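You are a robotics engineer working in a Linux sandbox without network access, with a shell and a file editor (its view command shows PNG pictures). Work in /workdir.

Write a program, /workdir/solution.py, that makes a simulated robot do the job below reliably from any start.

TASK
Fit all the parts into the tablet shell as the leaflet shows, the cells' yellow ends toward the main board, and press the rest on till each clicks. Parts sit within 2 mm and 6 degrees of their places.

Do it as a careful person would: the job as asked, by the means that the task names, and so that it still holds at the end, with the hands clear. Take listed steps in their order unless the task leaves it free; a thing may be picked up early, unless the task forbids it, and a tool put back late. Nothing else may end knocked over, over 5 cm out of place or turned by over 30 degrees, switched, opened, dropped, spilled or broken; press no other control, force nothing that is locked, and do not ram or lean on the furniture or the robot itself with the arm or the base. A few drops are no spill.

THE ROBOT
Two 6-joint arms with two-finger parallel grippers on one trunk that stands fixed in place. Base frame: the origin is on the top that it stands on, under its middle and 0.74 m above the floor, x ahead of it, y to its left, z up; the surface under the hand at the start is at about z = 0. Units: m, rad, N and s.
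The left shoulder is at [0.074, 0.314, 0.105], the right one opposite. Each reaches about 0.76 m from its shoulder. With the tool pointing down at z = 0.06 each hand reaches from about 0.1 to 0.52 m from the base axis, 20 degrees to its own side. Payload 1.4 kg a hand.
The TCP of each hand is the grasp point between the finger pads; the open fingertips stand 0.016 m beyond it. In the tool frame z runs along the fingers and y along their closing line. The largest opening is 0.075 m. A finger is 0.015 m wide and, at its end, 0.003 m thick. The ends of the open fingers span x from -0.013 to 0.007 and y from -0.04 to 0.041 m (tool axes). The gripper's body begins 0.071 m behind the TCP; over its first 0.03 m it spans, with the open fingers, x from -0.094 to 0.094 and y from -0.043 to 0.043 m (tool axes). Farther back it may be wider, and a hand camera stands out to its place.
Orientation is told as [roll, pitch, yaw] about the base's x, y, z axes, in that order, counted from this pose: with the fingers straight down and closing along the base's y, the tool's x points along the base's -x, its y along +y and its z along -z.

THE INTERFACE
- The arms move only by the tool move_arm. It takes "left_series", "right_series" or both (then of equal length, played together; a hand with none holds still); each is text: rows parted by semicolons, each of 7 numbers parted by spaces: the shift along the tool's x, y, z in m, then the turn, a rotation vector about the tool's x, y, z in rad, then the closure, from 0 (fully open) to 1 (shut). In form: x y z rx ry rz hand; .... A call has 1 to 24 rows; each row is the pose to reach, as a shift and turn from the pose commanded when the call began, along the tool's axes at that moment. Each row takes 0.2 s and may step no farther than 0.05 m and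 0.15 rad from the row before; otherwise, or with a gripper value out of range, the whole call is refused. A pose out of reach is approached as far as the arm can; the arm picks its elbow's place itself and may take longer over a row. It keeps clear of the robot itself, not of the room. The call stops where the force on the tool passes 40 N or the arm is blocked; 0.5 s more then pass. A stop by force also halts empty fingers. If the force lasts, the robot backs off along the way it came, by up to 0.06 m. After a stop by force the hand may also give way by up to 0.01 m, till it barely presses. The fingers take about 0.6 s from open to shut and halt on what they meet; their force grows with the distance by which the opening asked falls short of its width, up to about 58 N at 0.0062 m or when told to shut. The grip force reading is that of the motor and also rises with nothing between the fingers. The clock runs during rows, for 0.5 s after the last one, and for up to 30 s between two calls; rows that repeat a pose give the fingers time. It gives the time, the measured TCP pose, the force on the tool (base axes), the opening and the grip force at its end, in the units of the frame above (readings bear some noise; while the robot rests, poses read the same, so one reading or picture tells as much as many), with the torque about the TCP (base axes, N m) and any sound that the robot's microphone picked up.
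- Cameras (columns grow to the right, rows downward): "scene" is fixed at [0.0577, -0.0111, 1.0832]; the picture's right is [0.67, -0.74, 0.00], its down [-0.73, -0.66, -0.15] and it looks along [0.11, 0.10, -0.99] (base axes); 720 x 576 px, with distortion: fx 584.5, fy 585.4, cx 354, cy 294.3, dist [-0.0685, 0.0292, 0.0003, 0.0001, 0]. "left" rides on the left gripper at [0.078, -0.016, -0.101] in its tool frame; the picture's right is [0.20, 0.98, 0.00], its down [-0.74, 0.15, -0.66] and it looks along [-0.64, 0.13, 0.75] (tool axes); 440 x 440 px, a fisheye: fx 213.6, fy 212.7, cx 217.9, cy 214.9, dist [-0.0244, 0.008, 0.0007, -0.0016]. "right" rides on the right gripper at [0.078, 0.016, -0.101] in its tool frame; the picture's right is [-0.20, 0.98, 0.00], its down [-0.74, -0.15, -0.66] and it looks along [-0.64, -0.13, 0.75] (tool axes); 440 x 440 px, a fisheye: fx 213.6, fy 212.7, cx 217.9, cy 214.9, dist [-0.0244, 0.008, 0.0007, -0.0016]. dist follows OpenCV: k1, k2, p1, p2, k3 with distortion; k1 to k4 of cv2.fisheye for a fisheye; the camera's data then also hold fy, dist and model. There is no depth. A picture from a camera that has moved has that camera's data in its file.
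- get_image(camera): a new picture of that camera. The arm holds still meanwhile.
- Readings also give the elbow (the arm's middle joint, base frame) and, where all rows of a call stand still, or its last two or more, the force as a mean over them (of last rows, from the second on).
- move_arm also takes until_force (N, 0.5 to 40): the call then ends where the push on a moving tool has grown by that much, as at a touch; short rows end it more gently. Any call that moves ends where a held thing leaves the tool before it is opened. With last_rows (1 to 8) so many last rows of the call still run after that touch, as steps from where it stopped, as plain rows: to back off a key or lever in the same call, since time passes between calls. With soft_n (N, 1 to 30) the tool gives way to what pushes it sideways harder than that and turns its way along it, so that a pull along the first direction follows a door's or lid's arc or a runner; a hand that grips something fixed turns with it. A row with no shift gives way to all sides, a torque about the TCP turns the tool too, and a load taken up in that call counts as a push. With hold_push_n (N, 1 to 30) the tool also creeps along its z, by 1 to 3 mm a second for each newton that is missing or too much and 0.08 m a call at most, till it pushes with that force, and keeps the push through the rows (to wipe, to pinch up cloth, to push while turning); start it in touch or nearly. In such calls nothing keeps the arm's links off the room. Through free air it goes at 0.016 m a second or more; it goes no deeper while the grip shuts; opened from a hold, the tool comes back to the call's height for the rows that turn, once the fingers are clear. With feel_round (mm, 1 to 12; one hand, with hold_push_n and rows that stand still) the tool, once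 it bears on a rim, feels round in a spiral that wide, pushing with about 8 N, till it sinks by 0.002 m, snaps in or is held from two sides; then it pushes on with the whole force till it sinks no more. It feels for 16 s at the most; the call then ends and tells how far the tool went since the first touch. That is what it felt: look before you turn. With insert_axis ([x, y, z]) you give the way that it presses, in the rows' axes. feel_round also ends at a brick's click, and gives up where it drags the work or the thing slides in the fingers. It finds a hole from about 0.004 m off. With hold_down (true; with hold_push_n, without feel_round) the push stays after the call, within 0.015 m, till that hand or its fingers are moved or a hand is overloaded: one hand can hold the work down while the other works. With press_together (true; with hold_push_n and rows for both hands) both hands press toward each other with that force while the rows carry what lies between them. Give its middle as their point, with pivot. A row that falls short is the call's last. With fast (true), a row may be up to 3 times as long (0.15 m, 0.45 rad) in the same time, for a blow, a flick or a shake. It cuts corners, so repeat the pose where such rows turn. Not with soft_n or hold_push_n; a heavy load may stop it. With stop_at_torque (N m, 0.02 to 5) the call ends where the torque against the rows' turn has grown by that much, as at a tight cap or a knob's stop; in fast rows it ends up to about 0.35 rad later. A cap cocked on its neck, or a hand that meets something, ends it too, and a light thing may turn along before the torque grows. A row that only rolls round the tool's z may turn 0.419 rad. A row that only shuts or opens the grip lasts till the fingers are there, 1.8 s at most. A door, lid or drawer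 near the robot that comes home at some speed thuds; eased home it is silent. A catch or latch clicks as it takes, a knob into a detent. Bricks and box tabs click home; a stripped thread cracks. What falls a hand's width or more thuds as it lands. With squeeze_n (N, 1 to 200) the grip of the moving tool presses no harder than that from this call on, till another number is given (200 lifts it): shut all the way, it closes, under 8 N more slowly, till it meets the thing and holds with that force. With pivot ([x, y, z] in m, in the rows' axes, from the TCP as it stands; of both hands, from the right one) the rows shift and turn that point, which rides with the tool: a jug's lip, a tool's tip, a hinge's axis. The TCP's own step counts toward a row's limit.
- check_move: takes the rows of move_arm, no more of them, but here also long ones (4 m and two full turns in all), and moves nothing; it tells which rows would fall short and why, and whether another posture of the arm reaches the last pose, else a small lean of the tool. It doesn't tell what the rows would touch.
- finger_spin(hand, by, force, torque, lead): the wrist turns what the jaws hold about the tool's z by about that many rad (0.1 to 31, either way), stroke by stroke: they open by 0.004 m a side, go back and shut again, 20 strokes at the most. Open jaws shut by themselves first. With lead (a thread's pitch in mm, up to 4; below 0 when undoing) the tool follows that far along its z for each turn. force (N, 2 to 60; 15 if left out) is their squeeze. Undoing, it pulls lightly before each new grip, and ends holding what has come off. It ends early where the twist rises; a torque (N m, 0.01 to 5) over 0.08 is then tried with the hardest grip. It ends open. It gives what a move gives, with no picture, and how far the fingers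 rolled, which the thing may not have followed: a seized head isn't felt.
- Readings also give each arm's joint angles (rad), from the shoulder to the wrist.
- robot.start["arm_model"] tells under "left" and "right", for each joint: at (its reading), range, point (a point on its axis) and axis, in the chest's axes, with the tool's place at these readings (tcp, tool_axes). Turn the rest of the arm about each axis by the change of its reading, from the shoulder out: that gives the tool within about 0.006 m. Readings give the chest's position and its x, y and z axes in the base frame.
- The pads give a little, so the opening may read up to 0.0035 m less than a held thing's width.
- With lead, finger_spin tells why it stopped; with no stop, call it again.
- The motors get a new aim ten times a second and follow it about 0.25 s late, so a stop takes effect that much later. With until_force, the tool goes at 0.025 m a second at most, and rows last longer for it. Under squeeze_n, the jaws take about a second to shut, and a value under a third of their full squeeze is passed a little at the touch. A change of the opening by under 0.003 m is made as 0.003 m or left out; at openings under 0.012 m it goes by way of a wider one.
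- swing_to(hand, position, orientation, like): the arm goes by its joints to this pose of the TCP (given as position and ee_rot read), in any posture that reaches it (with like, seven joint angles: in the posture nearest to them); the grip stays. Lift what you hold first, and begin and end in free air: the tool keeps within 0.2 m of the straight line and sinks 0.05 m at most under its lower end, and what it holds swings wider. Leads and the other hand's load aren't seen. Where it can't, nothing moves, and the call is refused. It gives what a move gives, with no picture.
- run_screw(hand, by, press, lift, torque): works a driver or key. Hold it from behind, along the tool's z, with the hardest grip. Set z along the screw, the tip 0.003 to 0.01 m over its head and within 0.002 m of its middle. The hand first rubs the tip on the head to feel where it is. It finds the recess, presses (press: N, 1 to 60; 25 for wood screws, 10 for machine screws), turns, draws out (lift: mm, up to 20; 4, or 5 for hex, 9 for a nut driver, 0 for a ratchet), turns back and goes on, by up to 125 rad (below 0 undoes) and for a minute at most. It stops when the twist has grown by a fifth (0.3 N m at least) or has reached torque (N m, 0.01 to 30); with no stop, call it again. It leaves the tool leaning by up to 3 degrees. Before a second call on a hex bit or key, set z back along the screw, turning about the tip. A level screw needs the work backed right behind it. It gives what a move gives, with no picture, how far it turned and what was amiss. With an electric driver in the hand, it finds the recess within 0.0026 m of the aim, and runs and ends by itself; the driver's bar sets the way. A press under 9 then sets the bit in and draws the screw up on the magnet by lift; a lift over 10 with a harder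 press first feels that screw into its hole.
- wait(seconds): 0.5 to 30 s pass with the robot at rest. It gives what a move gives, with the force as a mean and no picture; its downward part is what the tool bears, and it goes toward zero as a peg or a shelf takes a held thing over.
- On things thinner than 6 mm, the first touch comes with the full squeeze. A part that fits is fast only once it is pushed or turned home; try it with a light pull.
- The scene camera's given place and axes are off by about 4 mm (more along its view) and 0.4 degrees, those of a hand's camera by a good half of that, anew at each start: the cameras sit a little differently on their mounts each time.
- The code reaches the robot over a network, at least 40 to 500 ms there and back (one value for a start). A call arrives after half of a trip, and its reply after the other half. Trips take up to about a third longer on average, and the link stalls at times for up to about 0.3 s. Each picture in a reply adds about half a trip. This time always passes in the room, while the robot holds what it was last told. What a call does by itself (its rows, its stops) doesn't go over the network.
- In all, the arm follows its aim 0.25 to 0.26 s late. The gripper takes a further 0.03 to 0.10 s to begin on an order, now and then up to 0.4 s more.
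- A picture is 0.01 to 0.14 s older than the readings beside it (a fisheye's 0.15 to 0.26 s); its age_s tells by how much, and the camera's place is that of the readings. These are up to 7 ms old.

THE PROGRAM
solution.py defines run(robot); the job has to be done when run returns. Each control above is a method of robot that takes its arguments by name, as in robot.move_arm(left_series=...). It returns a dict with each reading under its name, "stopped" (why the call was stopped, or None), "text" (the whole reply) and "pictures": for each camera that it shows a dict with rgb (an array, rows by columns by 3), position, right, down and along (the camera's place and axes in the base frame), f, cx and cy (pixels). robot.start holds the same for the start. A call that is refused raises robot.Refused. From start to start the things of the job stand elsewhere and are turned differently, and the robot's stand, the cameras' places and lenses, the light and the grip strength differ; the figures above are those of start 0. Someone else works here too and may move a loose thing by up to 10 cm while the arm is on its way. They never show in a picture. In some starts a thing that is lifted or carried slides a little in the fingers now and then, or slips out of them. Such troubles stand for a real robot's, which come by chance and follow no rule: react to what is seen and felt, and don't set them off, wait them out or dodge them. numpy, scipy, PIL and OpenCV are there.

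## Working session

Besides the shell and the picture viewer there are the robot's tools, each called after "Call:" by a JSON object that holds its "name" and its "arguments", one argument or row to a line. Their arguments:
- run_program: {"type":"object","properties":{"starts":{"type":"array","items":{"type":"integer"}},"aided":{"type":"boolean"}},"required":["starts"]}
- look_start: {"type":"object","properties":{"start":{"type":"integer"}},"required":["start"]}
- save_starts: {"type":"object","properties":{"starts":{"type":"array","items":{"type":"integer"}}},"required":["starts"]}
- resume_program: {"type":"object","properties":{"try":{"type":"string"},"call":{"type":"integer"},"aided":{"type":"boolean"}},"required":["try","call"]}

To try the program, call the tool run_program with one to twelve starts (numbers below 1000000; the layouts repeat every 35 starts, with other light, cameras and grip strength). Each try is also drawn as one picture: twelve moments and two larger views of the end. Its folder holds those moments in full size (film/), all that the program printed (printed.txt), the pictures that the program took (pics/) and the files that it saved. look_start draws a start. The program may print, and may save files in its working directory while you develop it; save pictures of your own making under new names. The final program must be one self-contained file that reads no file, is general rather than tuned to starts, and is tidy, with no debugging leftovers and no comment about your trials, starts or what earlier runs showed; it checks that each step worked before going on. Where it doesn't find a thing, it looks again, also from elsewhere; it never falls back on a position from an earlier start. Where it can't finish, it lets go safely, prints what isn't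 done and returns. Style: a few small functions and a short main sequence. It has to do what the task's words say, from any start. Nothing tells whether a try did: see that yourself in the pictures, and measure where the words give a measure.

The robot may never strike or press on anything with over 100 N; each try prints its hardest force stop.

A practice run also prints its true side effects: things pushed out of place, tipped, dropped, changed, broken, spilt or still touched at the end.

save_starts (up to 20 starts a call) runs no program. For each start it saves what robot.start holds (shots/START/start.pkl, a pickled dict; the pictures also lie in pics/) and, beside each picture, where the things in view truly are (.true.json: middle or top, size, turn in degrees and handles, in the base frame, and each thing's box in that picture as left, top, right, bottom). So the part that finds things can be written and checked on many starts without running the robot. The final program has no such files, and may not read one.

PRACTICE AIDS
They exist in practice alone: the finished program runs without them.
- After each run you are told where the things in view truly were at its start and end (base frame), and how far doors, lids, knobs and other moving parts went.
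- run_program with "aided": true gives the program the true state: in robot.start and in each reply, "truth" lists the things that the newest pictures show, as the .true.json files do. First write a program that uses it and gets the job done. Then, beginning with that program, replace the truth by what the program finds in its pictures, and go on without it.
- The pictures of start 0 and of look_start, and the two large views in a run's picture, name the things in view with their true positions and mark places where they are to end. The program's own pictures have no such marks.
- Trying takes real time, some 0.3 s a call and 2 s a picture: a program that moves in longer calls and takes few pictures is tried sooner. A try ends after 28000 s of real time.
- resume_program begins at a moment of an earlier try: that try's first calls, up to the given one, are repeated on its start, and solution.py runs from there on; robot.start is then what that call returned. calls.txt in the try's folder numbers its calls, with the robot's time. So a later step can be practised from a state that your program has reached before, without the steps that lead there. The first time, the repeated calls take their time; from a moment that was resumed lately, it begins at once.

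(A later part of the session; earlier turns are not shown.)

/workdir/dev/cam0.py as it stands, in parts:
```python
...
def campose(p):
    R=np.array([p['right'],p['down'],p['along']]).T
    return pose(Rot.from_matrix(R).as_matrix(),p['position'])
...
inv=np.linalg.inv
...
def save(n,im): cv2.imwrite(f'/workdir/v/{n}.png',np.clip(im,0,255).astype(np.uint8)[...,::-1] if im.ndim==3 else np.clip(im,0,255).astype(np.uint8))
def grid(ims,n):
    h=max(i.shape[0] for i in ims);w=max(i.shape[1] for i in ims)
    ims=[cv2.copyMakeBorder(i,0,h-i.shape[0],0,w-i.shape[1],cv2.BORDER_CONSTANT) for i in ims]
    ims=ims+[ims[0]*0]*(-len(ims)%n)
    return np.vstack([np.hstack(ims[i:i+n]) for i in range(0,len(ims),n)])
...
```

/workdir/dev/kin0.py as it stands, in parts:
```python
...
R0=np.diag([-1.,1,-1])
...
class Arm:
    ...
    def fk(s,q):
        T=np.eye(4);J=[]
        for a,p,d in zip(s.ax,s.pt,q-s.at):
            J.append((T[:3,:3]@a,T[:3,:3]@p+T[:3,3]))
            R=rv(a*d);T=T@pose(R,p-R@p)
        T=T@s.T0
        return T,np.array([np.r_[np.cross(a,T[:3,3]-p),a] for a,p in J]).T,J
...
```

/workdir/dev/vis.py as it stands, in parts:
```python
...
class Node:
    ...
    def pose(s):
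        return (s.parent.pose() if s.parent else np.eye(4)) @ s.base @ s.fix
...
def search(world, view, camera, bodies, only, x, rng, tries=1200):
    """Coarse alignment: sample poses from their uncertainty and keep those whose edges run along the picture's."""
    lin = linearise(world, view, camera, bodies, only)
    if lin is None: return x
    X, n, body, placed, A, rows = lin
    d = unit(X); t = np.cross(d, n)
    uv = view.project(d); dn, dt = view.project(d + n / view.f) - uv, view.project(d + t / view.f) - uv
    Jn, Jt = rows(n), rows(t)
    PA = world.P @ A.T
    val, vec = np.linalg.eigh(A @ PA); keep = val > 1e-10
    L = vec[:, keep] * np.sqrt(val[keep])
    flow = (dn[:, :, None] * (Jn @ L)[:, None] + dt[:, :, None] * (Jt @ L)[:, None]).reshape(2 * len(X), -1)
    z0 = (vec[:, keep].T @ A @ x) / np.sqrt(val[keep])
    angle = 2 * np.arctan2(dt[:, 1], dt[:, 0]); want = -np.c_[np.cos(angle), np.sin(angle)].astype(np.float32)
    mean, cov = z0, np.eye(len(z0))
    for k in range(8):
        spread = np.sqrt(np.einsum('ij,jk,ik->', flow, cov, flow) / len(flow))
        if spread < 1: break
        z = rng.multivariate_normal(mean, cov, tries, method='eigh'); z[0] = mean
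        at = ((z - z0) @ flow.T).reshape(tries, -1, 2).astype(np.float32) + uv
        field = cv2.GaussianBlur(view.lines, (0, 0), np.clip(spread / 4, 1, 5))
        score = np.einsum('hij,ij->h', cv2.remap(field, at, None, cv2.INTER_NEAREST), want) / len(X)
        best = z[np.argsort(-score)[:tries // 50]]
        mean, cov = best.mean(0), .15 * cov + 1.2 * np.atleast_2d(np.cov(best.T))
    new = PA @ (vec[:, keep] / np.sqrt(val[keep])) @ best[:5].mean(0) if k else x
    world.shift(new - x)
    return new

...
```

View /workdir/v/a.png

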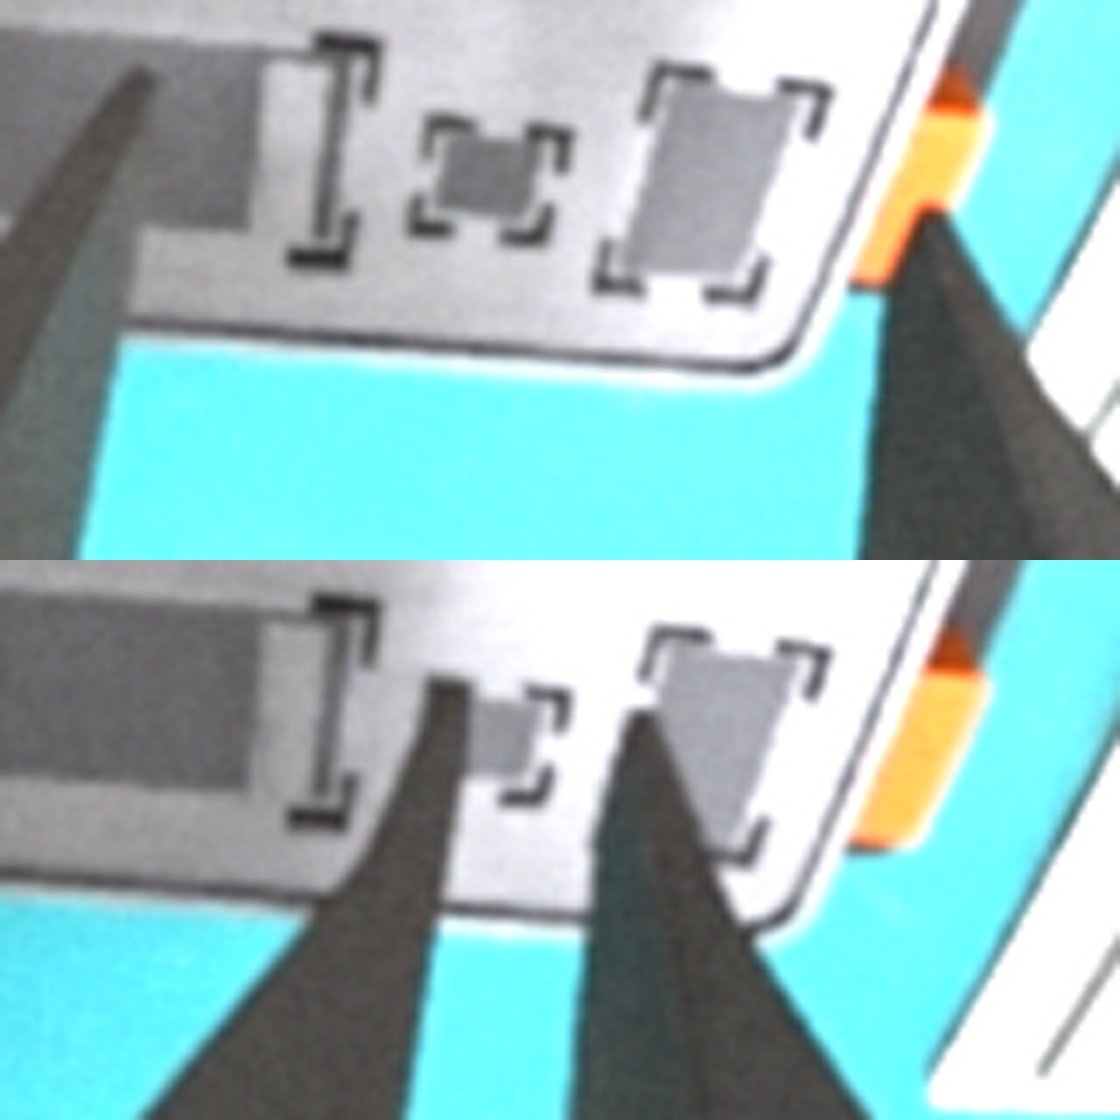

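```bash
cd /workdir/dev; cat > t9.py <<'E'
import pickle
from cam0 import *
np.set_printoptions(precision=4,suppress=True,linewidth=200)
ims=[]
for s in range(0,35):
    d=pickle.load(open(f'../shots/{s}/start.pkl','rb'))
    if s<6:
      for h in ('left','right'):
        T=pose(Rot.from_euler('xyz',d[h+'_ee_rot']).as_matrix()@R0,d[h+'_position']); p=d['pictures'][h]
        C=inv(T)@campose(p); print(s,h,C[:3,3],Rot.from_matrix(C[:3,:3]).as_rotvec(),p['f'],p['cx'],p['cy'],p['dist'])
    if s>=11: ims.append(cv2.resize(d['pictures']['left' if s%2 else 'right']['rgb'],(220,220),interpolation=cv2.INTER_AREA))
save('a',grid(ims,6))
E
python3 t9.py
```

```text
0 left [ 0.0777 -0.015  -0.1005] [-0.599  -0.4878  1.304 ] 213.6 217.9 214.9 [-0.0244  0.008   0.0007 -0.0016]
0 right [ 0.0777  0.0169 -0.1009] [-0.5146 -0.6325  1.6885] 213.6 217.9 214.9 [-0.0244  0.008   0.0007 -0.0016]
1 left [ 0.079  -0.0154 -0.1004] [-0.5998 -0.4879  1.3029] 213.6 217.9 214.9 [-0.0244  0.008   0.0007 -0.0016]
1 right [ 0.0785  0.0168 -0.1006] [-0.5151 -0.6317  1.6898] 213.6 217.9 214.9 [-0.0244  0.008   0.0007 -0.0016]
2 left [ 0.0792 -0.0158 -0.1002] [-0.5989 -0.4876  1.3031] 213.6 217.9 214.9 [-0.0244  0.008   0.0007 -0.0016]
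2 right [ 0.0787  0.0164 -0.1008] [-0.516  -0.6309  1.6885] 213.6 217.9 214.9 [-0.0244  0.008   0.0007 -0.0016]
3 left [ 0.0777 -0.015  -0.1002] [-0.601  -0.4885  1.3036] 213.6 217.9 214.9 [-0.0244  0.008   0.0007 -0.0016]
3 right [ 0.0778  0.0165 -0.1008] [-0.5171 -0.6315  1.6894] 213.6 217.9 214.9 [-0.0244  0.008   0.0007 -0.0016]
4 left [ 0.0767 -0.0156 -0.1004] [-0.5998 -0.487   1.3031] 213.6 217.9 214.9 [-0.0244  0.008   0.0007 -0.0016]
4 right [ 0.0775  0.0165 -0.1008] [-0.5146 -0.6328  1.6897] 213.6 217.9 214.9 [-0.0244  0.008   0.0007 -0.0016]
5 left [ 0.079  -0.0175 -0.1005] [-0.5997 -0.4899  1.3048] 213.6 217.9 214.9 [-0.0244  0.008   0.0007 -0.0016]
5 right [ 0.0785  0.0155 -0.1007] [-0.5163 -0.6339  1.6911] 213.6 217.9 214.9 [-0.0244  0.008   0.0007 -0.0016]
```

View /workdir/v/a.png

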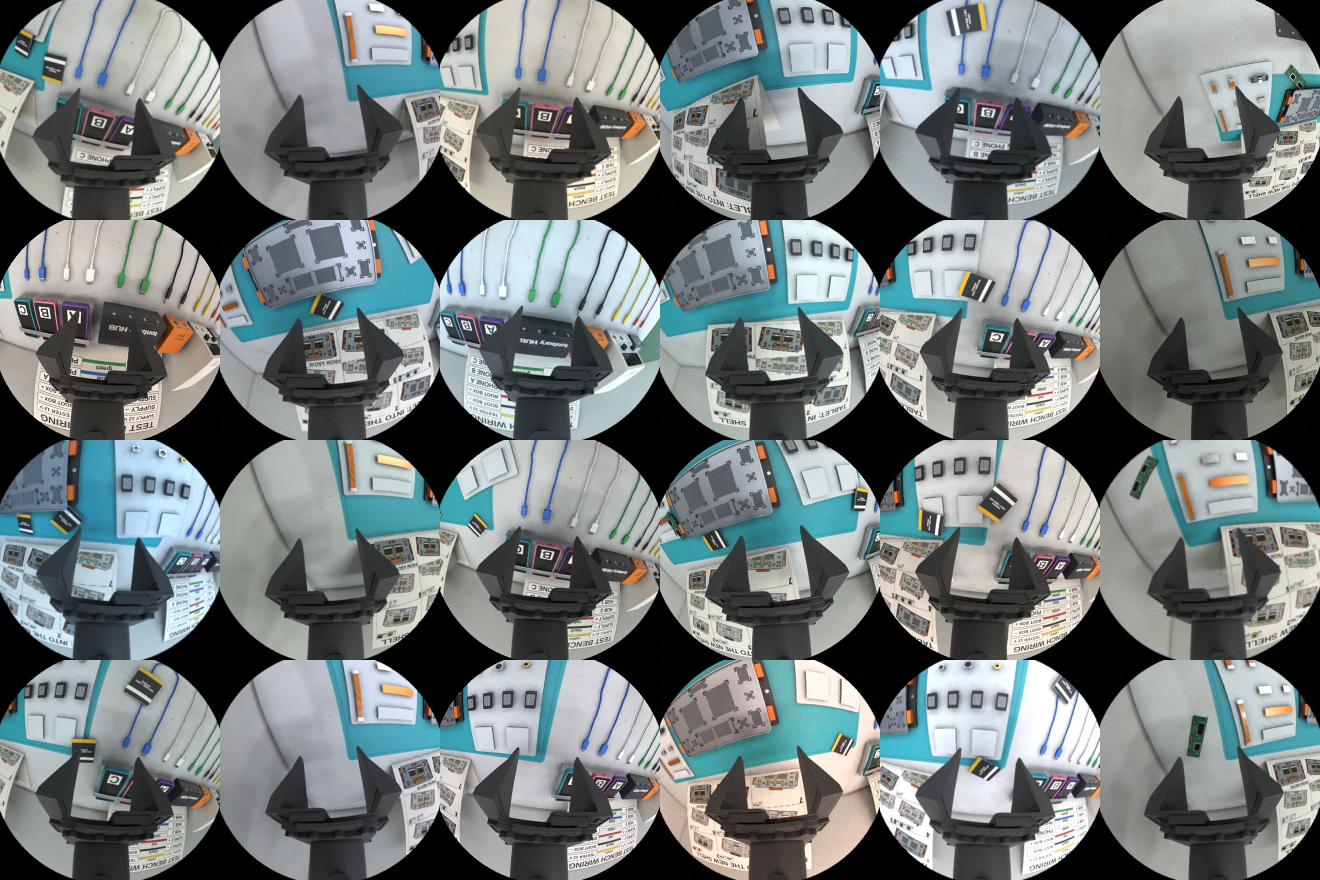

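```bash
cd /workdir/dev; cat > t9.py <<'E'
import pickle
from cam0 import *
np.set_printoptions(precision=1,suppress=True,linewidth=200)
st,log=pickle.load(open('../runs/005_start1/log.pkl','rb'))
for r in log[::3]:
    for h,p in r['pictures'].items():
        if h=='scene' or r['last'] is None: continue
        d=r['last']; a=Arm(st,h); q=np.array(d[h+'_joint angles'])[[0,1,3,4,5,6]]
        T=pose(Rot.from_euler('xyz',d[h+'_ee_rot']).as_matrix()@R0,d[h+'_position'])
        C=inv(T)@campose(p); E=inv(a.fk(q)[0])@T
        print(h,C[:3,3]*1e3,Rot.from_matrix(C[:3,:3]).as_rotvec()*1e3,'fk err',E[:3,3]*1e3,Rot.from_matrix(E[:3,:3]).as_rotvec()*1e3,(q*10).round())
E
python3 t9.py
```

```text
left [  79.   -15.6 -101.3] [-600.1 -486.9 1304.7] fk err [-0.6  0.1 -0. ] [ 0.3 -0.2 -0.9] [ 7.  3. 20. -2. 22.  3.]
left [  78.9  -15.6 -101.2] [-600.3 -487.5 1304.7] fk err [-0.3 -0.1 -0.2] [ 0.2  0.4 -0.4] [ 8.  6. 12.  3. 23.  4.]
left [  79.1  -15.6 -100.3] [-600.2 -488.3 1303.9] fk err [-0.3  0.4 -0.4] [-0.9  1.1 -2.1] [ 2.  1. 18. 13. 16.  2.]
right [  78.2   16.8 -101.1] [-515.4 -631.9 1690.3] fk err [-0.  -0.4  0.3] [1.5 0.6 1. ] [ 4.  1. 23. -3. 19.  2.]
right [  78.6   16.9 -101.1] [-515.3 -631.6 1690.4] fk err [-0.3 -0.2  0.3] [ 0.4 -0.4 -0.9] [ 4.  1. 19. -0. 20.  2.]
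right [  78.6   16.8 -100.6] [-515.7 -633.1 1689.7] fk err [ 0.  -0.2 -0.1] [-0.4  0.8 -0.1] [ 1.  2. 17. 13. 16.  1.]
left [  78.6  -15.7 -100.6] [-599.9 -486.1 1303.7] fk err [ 0.2 -0.4  0.1] [ 0.7 -0.3  1. ] [ 6.  5. 15.  8. 18.  6.]
left [  78.8  -17.  -100.4] [-598.2 -487.2 1303.4] fk err [0.3 0.4 0. ] [-1.3 -0.4 -1.1] [ 9.  6. 14. 12. 16. -7.]
left [  78.6  -15.2 -100.3] [-601.6 -488.3 1304. ] fk err [-0.2  0.4 -0.1] [-0.9  1.9 -2.1] [ 6.  4. 16. 11. 16. 14.]
left [  79.3  -15.7 -100.4] [-601.  -486.4 1303.4] fk err [-0.3 -0.2 -0.1] [ 0.7 -0.3  1.9] [ 1.  4. 16. 11. 16.  1.]
left [  77.4  -15.7 -100.4] [-600.6 -486.7 1303.7] fk err [ 0.1  0.  -0.2] [ 0.6 -0.8  0.9] [-0. -1. 23. 10. 16. 15.]
right [  78.4   16.5 -100.6] [-515.9 -630.4 1691. ] fk err [ 0.  -0.1  0. ] [ 1.6 -0.9 -2.1] [ 7.  4. 16. 11. 16.  7.]
right [  78.2   16.8 -100.5] [-515.7 -632.  1690.4] fk err [-0.3  0.3 -0.5] [-0.5 -0.2 -1.7] [ 7.  5. 15.  6. 17.  2.]
right [  78.1   16.7 -100.8] [-516.6 -631.9 1690. ] fk err [-0.5 -0.3 -0.3] [ 0.7 -0.9 -0.1] [ 9.  3. 15. 10. 16.  2.]
right [  78.6   16.9 -100.7] [-515.9 -632.1 1689.3] fk err [-0.3  0.1  0.2] [-0.1  0.3 -1.1] [ 1.  1. 20. 10. 16.  1.]
right [  78.6   16.4 -100.6] [-515.5 -631.7 1690.8] fk err [ 0.1 -0.5 -0.2] [ 0.3  1.  -0.1] [ 1.  7. 12. 13. 16.  1.]
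right [  77.4   16.5 -100.7] [-516.1 -632.5 1689.6] fk err [ 0.2 -0.1 -0.1] [ 1.1 -0.4 -0.1] [  3.   2.  19.  10.  16. -13.]
right [  78.5   16.7 -100.7] [-515.7 -632.4 1689.1] fk err [-0.3 -0.2 -0.1] [-0.9  0.2  1.2] [ 1. -2. 23.  5. 16.  1.]
right [  77.5   16.9 -100.5] [-516.  -633.  1689.6] fk err [ 0.  -0.3 -0.2] [ 0.1 -1.  -0.1] [ 9. -2. 24. 10. 16. -5.]
right [  77.9   16.9 -100.1] [-514.5 -632.5 1689.8] fk err [-0.6  0.4 -0.1] [-2.7 -2.   0. ] [ 5. -2. 20.  6.  7. -8.]
left [  78.9  -15.2 -100.4] [-598.5 -489.3 1303.1] fk err [-0.1 -0.3 -0. ] [-0.  -0.1 -0.1] [-4.  3. 18. 11. 16. -4.]
```

```bash
mkdir -p /workdir/src; cd /workdir/src
cat > p1_geometry.py <<'E'
import cv2
import numpy as np
from numpy.linalg import inv, norm
from scipy.spatial.transform import Rotation

MM = 1e-3


# ---------------------------------------------------------------- geometry

def frame(shift=(0, 0, 0), turn=(0, 0, 0)):
    """4 x 4 pose from a shift and a rotation vector or matrix."""
    pose = np.eye(4)
    pose[:3, :3] = turn if np.ndim(turn) == 2 else cv2.Rodrigues(np.array(turn, float))[0]
    pose[:3, 3] = shift
    return pose


def flat(x=0, y=0, z=0, yaw=0):
    return frame((x, y, z), (0, 0, yaw))


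def twist(pose):
    return np.r_[pose[:3, 3], Rotation.from_matrix(pose[:3, :3]).as_rotvec()]


def untwist(step):
    return frame(step[:3], step[3:])


def apply(pose, points):
    return np.asarray(points) @ pose[:3, :3].T + pose[:3, 3]


def unit(v):
    return v / (norm(v, axis=-1, keepdims=True) + 1e-12)


def adjoint(pose):
    matrix = np.zeros((6, 6))
    matrix[:3, :3] = matrix[3:, 3:] = pose[:3, :3]
    matrix[:3, 3:] = np.cross(pose[:3, 3], pose[:3, :3].T).T
    return matrix


def heading(pose):
    return np.arctan2(pose[1, 0], pose[0, 0])


def raised(pose, by):
    return flat(z=by) @ pose


YCC = np.array([[1 / 3, 1 / 3, 1 / 3], [.5, -.5, 0], [.25, .25, -.5]])


class Solid:
    """Convex solid between two rings of corners (mm), painted (red, green, blue, spread).

    edges names those to look for in pictures: t(op), b(ottom), v(ertical)."""

    def __init__(self, low, high, top, side=None, edges='tbv'):
        low, high = np.array(low) * MM, np.array(high) * MM
        next_low, next_high = np.roll(low, -1, 0), np.roll(high, -1, 0)
        self.corners = np.r_[low, high]
        self.normals = np.r_[[[0, 0, 1], [0, 0, -1]], unit(np.cross(next_low - low, high - low))]
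        self.offsets = (self.normals @ self.corners.T).max(1)
        side = side or (*(.6 * np.array(top[:3])), .7 * top[3] + 12)
        paint = np.array([top] + [side] * (len(low) + 1), float)
        self.paint = np.c_[paint[:, :3] @ YCC.T, paint[:, 3]]
        self.face = np.minimum(np.arange(len(paint)), 5 if len(low) == 4 else 2)
        ends = {'t': (high, next_high), 'b': (low, next_low), 'v': (low, high)}
        self.edges = np.concatenate([np.stack(ends[k], 1) for k in edges] + [np.zeros((0, 2, 3))])


def outline(width, length, radius=0):
    if not radius:
        return np.array([[1, 1], [-1, 1], [-1, -1], [1, -1]]) * (width / 2, length / 2)
    angle = (np.arange(16) + .5) * np.pi / 8
    ring = np.c_[np.cos(angle), np.sin(angle)]
    return np.sign(ring) * (width / 2 - radius, length / 2 - radius) + 1.013 * radius * ring


def box(x, y, width, length, bottom, top, paint, side=None, radius=0, edges=None):
    ring = outline(width, length, radius) + (x, y)
    if edges is None:
        edges = 'tb' if top - bottom > 2.5 else 't'
    return Solid(np.c_[ring, [bottom] * len(ring)], np.c_[ring, [top] * len(ring)], paint, side, edges)
E
cat > p3_belief.py <<'E'


# ---------------------------------------------------------------- belief

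class World:
    """One Kalman filter over the poses of all bodies, each told relative to its parent."""

    def __init__(self):
        self.bodies, self.cov = [], np.zeros((0, 0))

    def jacobian(self, body, reference=None):
        """How the state moves a body, in its own axes, relative to another."""
        matrix, back = np.zeros((6, len(self.cov))), inv(body.pose())
        for sign, end in ((1, body), (-1, reference)):
            for link in end.chain() if end else []:
                matrix[:, link.slot] += sign * adjoint(back @ link.pose()) @ link.basis
        return matrix

    def shift(self, change):
        for body in self.bodies:
            if change[body.slot].any():
                body.nudge(change[body.slot])

    def save(self):
        return self.cov.copy(), [dict(vars(body)) for body in self.bodies]

    def restore(self, saved):
        self.cov = saved[0].copy()
        for body, fields in zip(self.bodies, saved[1]):
            vars(body).update(fields)


class Body:
    basis = np.eye(6)

    def __init__(self, world, parent, local, spread, solids=()):
        self.world, self.solids = world, solids
        self.slot = slice(len(world.cov), len(world.cov) + 6)
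        world.cov = np.pad(world.cov, (0, 6))
        world.bodies.append(self)
        self.put(parent, local, spread)

    def put(self, parent, local, spread):
        """Forget what was known; spread is along and about the body's axes (mm, mrad)."""
        self.parent, self.local = parent, local
        self.world.cov[self.slot] = self.world.cov[:, self.slot] = 0
        self.loosen(spread)

    def loosen(self, spread):
        self.world.cov[self.slot, self.slot] += np.diag(np.square(spread)) * MM ** 2

    def nudge(self, step):
        self.local = self.local @ untwist(step)

    def pose(self):
        return self.parent.pose() @ self.local if self.parent else self.local

    def seen_from(self, other):
        return inv(other.pose()) @ self.pose()

    def chain(self):
        return (self.parent.chain() if self.parent else []) + [self]
E
cat > p4_vision.py <<'E'


# ---------------------------------------------------------------- fitting shapes to a picture

TAPS = np.arange(-4., 5)
SPOTS = (np.arange(-19, 19) + .5) / 3
BLUR = np.exp(-.5 * ((TAPS[:, None] - SPOTS) / .9) ** 2).astype(np.float32)
BLUR /= BLUR.sum(1, keepdims=True)
STAGES = [(6, .5, (2.5, 2, 1.5, 1.2, 1, .7, .7)), (3, .25, (1, .7, .7, .5, .5)), (2, .25, (.5, .4, .4, .4))]


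class View:
    """A picture in brightness and two colour differences, with its lens."""

    def __init__(self, picture, camera):
        self.picture, self.camera, self.focal = picture, camera, picture['f']
        rgb = picture['rgb'].astype(np.float32)
        self.free = np.zeros(rgb.shape[:2], np.uint8)
        self.free[2:-2, 2:-2] = 1
        if picture['model'] == 'fisheye':
            v, u = np.indices(self.free.shape)
            gripper = (v > 290) & (abs(u - picture['cx']) < 135)
            self.free[gripper | (np.hypot(u - picture['cx'], v - picture['cy']) > 219)] = 0
        if camera.gain is None:
            light = rgb[self.free > 0]
            low, high = np.percentile(light.min(1), (60, 90))
            camera.gain = np.median(light[(low <= light.min(1)) & (light.min(1) <= high)], 0) / 182
        self.ycc = (rgb / camera.gain @ YCC.T).astype(np.float32)
        soft = cv2.GaussianBlur(self.ycc, (0, 0), .7) * np.float32([1, 1.5, 1.5])
        gx, gy = cv2.Sobel(soft, -1, 1, 0) / 8, cv2.Sobel(soft, -1, 0, 1) / 8
        weight = self.free / ((gx * gx + gy * gy).sum(2) + 25)
        self.lines = np.dstack([(gx * gx - gy * gy).sum(2) * weight, 2 * (gx * gy).sum(2) * weight])

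    def project(self, points):
        lens, (x, y, z) = self.picture, np.moveaxis(points, -1, 0)
        d = lens['dist']
        if lens['model'] == 'fisheye':
            r = np.hypot(x, y) + 1e-12
            angle = np.minimum(np.arctan2(r, z), 1.7)
            q = angle * angle
            k = angle * (1 + q * (d[0] + q * (d[1] + q * (d[2] + q * d[3])))) / r
            u, v = x * k, y * k
        else:
            x, y = x / np.maximum(z, MM), y / np.maximum(z, MM)
            q = np.minimum(x * x + y * y, 1.2)
            k = 1 + q * (d[0] + q * (d[1] + q * d[4]))
            u = x * k + 2 * d[2] * x * y + d[3] * (q + 2 * x * x)
            v = y * k + 2 * d[3] * x * y + d[2] * (q + 2 * y * y)
        return np.stack([lens['f'] * u + lens['cx'], lens['fy'] * v + lens['cy']], -1).astype(np.float32)

    def sample(self, image, points, how=cv2.INTER_LINEAR):
        return cv2.remap(image, self.project(points), None, how)


class Sketch:
    """Solids as a camera sees them."""

    def __init__(self, view, bodies):
        self.view, self.bodies = view, bodies
        back = inv(view.camera.pose())
        self.poses = [back @ body.pose() for body in bodies]
        self.solids = [(b, solid) for b, body in enumerate(bodies) for solid in body.solids]
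        self.paints = np.concatenate([[ANY]] + [solid.paint for _, solid in self.solids]).astype(np.float32)
        self.solid_of = np.concatenate([[-1]] + [[k] * len(s.paint) for k, (_, s) in enumerate(self.solids)])
        self.body_of = np.array([b for b, _ in self.solids] + [-1])[self.solid_of]
        self.cones = []
        for b, solid in self.solids:
            corners = unit(apply(self.poses[b], solid.corners))
            axis = unit(corners.sum(0))
            self.cones.append((axis, np.arccos(min(1, (corners @ axis).min()))))

    def cast(self, rays, slack):
        """Face and depth that each ray meets; rays come in bundles slack px wide."""
        middle, rays, first = unit(rays[:, rays.shape[1] // 2]), rays.astype(np.float32), 1
        depth, face = np.full(rays.shape[:2], np.inf, np.float32), np.zeros(rays.shape[:2], int)
        for (b, solid), (axis, cone) in zip(self.solids, self.cones):
            near = np.flatnonzero(middle @ axis > np.cos(min(3, cone + slack / self.view.focal)))
            normals = solid.normals @ self.poses[b][:3, :3].T
            offsets = (solid.offsets + normals @ self.poses[b][:3, 3]).astype(np.float32)[:, None, None]
            front = offsets[:, 0, 0] < 0
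            if len(near) and front.any():
                along = np.tensordot(normals.astype(np.float32), rays[near], (1, 2))
                enter = offsets[front] / np.minimum(along[front], -1e-9)
                leave = (offsets[~front] / np.maximum(along[~front], 1e-9)).min(0)
                hit = enter.max(0)
                i, j = np.nonzero((hit < leave) & (hit < depth[near]))
                depth[near[i], j] = hit[i, j]
                face[near[i], j] = first + solid.face[front][enter[:, i, j].argmax(0)]
            first += len(solid.paint)
        return face, depth

    def trace(self, wanted):
        """Spread points over the wanted bodies' visible edges; false if there are none."""
        view = self.view
        lines = [apply(self.poses[b], s.edges[:None if self.bodies[b] in wanted else 0]) for b, s in self.solids]
        solid = np.repeat(np.arange(len(lines)), [len(line) for line in lines])
        lines = np.concatenate(lines)
        span = norm(unit(lines[:, 0]) - unit(lines[:, 1]), axis=1) * view.focal
        count = np.where(span < 1.5, 0, np.maximum(1, np.round(span / np.clip(span / 8, 3, 8)))).astype(int)
        i = np.repeat(np.arange(len(lines)), count)
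        share = (np.arange(len(i)) - np.repeat(np.cumsum(count) - count, count) + .5) / count[i]
        run = lines[i, 1] - lines[i, 0]
        self.points = lines[i, 0] + run * share[:, None]
        self.across, solid = unit(np.cross(self.points, run)), solid[i]
        if len(solid):
            keep = view.sample(view.free, self.rays(TAPS[[0, -1]]), cv2.INTER_NEAREST).all(1)
            self.points, self.across, solid = self.points[keep], self.across[keep], solid[keep]
        if len(solid):
            face, depth = self.cast(self.rays(np.array([-.1, .1])), 2)
            own = (self.solid_of[face] == solid[:, None]) & (abs(depth.T - norm(self.points, axis=1)).T < 2 * MM)
            keep = (face[:, 0] != face[:, 1]) & own.any(1)
            self.points, self.across, solid = self.points[keep], self.across[keep], solid[keep]
        self.owner = np.array([b for b, _ in self.solids])[solid]
        self.used, self.which = np.unique(self.owner, return_inverse=True)
        return len(solid) > 0

    def rays(self, pixels):
        return unit(self.points)[:, None] + self.across[:, None] * pixels[:, None] / self.view.focal

    def motions(self, world):
        """How the state moves each traced body, in the camera's axes."""
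        return np.concatenate([adjoint(self.poses[b]) @ world.jacobian(self.bodies[b], self.view.camera)
                               for b in self.used])

    def slopes(self, way):
        """How those motions move each point the given way in the picture (px)."""
        rows = np.zeros((len(way), len(self.used), 6))
        scale = self.view.focal / norm(self.points, axis=1)[:, None]
        rows[np.arange(len(way)), self.which] = np.c_[way, np.cross(self.points, way)] * scale
        return rows.reshape(len(way), -1)

    def expect(self):
        """Mean colours across each edge point, and the weights of brightness and of hue."""
        face, depth = self.cast(self.rays(SPOTS), 8)
        paint = self.paints[face]
        mean = BLUR @ paint[..., :3]
        faces = BLUR @ ((face[:, :, None] == face[:, None]) * paint[..., 3:] ** 2) @ BLUR.T
        front = self.body_of[np.where(depth[:, 1:] < depth[:, :-1], face[:, 1:], face[:, :-1])]
        jump = (face[:, 1:] != face[:, :-1]) * (abs(np.diff(paint[..., 0])) + paint[:, 1:, 3] + paint[:, :-1, 3])
        ridge = (BLUR[:, 1:] + BLUR[:, :-1]) / 2
        faces += (ridge * (jump * np.where(front != self.owner[:, None], 2, .1))[:, None] ** 2) @ ridge.T
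        shade, grain = np.exp(-.5 * ((TAPS[:, None] - TAPS) / 4) ** 2), 6 * np.eye(len(TAPS))
        level, hue = mean[..., :1], mean[..., 1:]
        bright = faces + .04 * level @ level.transpose(0, 2, 1) + .01 * level.mean(1)[:, None] ** 2 * shade + grain
        tint = .1 * faces + .05 * hue @ hue.transpose(0, 2, 1) + 9 * shade + grain
        return mean, inv(bright).astype(np.float32), inv(tint).astype(np.float32)

    def compare(self, reach, step):
        """Likelihood of each edge point lying at each shift across its edge."""
        view, (mean, bright, tint) = self.view, self.expect()
        rays = self.rays(np.arange(TAPS[0] - reach, TAPS[-1] + reach + 1e-6, step))
        along = np.cross(unit(self.points), self.across)[:, None] / view.focal
        seen = sum(view.sample(view.ycc, rays + side * along, cv2.INTER_CUBIC) for side in (-.8, .8)) / 2
        self.shifts = np.arange(-reach, reach + 1e-6, step)
        seen = seen[:, np.arange(len(self.shifts))[:, None] + np.round((TAPS - TAPS[0]) / step).astype(int)]
        miss = seen - mean[:, None]
        cost = sum(((miss[..., c] @ w) * miss[..., c]).sum(-1) for c, w in enumerate((bright, tint, tint)))
        self.like = ((cost.min(1, keepdims=True) + 12) / (cost + 12)) ** 6
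        self.colours = seen[:, len(self.shifts) // 2].mean(1), mean.mean(1)

    def pull(self, shift, sigma):
        """Slope and curvature of each point's blurred log-likelihood, outliers discounted."""
        miss = (self.shifts - shift[:, None]) / sigma
        mass = self.like * np.exp(-.5 * miss * miss)
        total = mass.sum(1) + 1e-9
        inlier = total / (total + .2 * sigma / (self.shifts[1] - self.shifts[0]) * self.like.mean(1))
        mean = (mass * miss).sum(1) / total
        self.good = inlier * np.clip(1 - (mass * miss * miss).sum(1) / total + mean * mean, .1, 1)
        return inlier * mean / sigma, self.good / sigma ** 2

    def support(self, *bodies):
        """Share of the bodies' edge points that lie on a matching edge, and their number."""
        own = np.isin(self.owner, [b for b, body in enumerate(self.bodies) if body in bodies])
        return (self.good[own] > .3).sum() / (own.sum() + 1), own.sum()


def rough_fit(world, sketch, state, tries=1200):
    """Draw poses from their uncertainty and close in on those whose edges run along the picture's."""
    view, motions, sight = sketch.view, sketch.motions(world), unit(sketch.points)
    along, pixels = np.cross(sight, sketch.across), view.project(sight)
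    value, vector = np.linalg.eigh(motions @ world.cov @ motions.T)
    vector, size = vector[:, value > 1e-10], np.sqrt(value[value > 1e-10])
    steps = [view.project(sight + way / view.focal) - pixels for way in (sketch.across, along)]
    flow = sum(step[:, :, None] * (sketch.slopes(way) @ (vector * size))[:, None]
               for step, way in zip(steps, (sketch.across, along))).reshape(2 * len(sight), -1)
    angle = 2 * np.arctan2(steps[1][:, 1], steps[1][:, 0])
    want = -np.c_[np.cos(angle), np.sin(angle)].astype(np.float32)
    now = vector.T @ motions @ state / size
    mean, cov, best = now, np.eye(len(now)), now[None]
    for _ in range(8):
        spread = np.sqrt((flow @ cov * flow).sum() / len(flow))
        if spread < 1:
            break
        draws = np.r_[best[:1], RANDOM.multivariate_normal(mean, cov, tries, method='eigh')]
        spots = ((draws - now) @ flow.T).reshape(len(draws), -1, 2).astype(np.float32) + pixels
        lines = cv2.GaussianBlur(view.lines, (0, 0), np.clip(spread / 4, 1, 5))
        score = np.einsum('hij,ij->h', cv2.remap(lines, spots, None, cv2.INTER_NEAREST), want)
        best = draws[np.argsort(-score)[:tries // 50]]
        mean, cov = best.mean(0), .15 * cov + 1.2 * np.atleast_2d(np.cov(best.T))
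    return world.cov @ motions.T @ (vector / size) @ best[:5].mean(0)


def fit(world, view, bodies, wanted, rough=1, stages=STAGES):
    """Update the belief so that the wanted bodies' edges match the picture; the other bodies only hide them."""
    state = np.zeros(len(world.cov))
    for stage in [None] * rough + stages:
        sketch = Sketch(view, bodies)
        if not sketch.trace(wanted):
            world.shift(-state)
            return None
        if stage is None:
            new = rough_fit(world, sketch, state)
        else:
            sketch.compare(*stage[:2])
            motions, slopes = sketch.motions(world), sketch.slopes(sketch.across)
            gain, now, shift = world.cov @ motions.T, motions @ state, np.zeros(len(slopes))
            prior = motions @ gain
            for sigma in stage[2]:
                slope, weight = sketch.pull(shift, sigma)
                info = TRUST * (slopes.T * weight) @ slopes
                solve = inv(np.eye(len(prior)) + info @ prior)
                answer = solve @ (TRUST * slopes.T @ (slope + weight * shift) + info @ now)
                shift = slopes @ (prior @ answer - now)
            new = gain @ answer
        world.shift(new - state)
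        state = new
    world.cov -= gain @ solve @ info @ gain.T
    world.cov = (world.cov + world.cov.T) / 2
    sketch.shift = shift
    return sketch


TRUST = .3
ANY = (120, 0, 0, 70)
RANDOM = np.random.default_rng(0)
E
```

```text
(no output)
```

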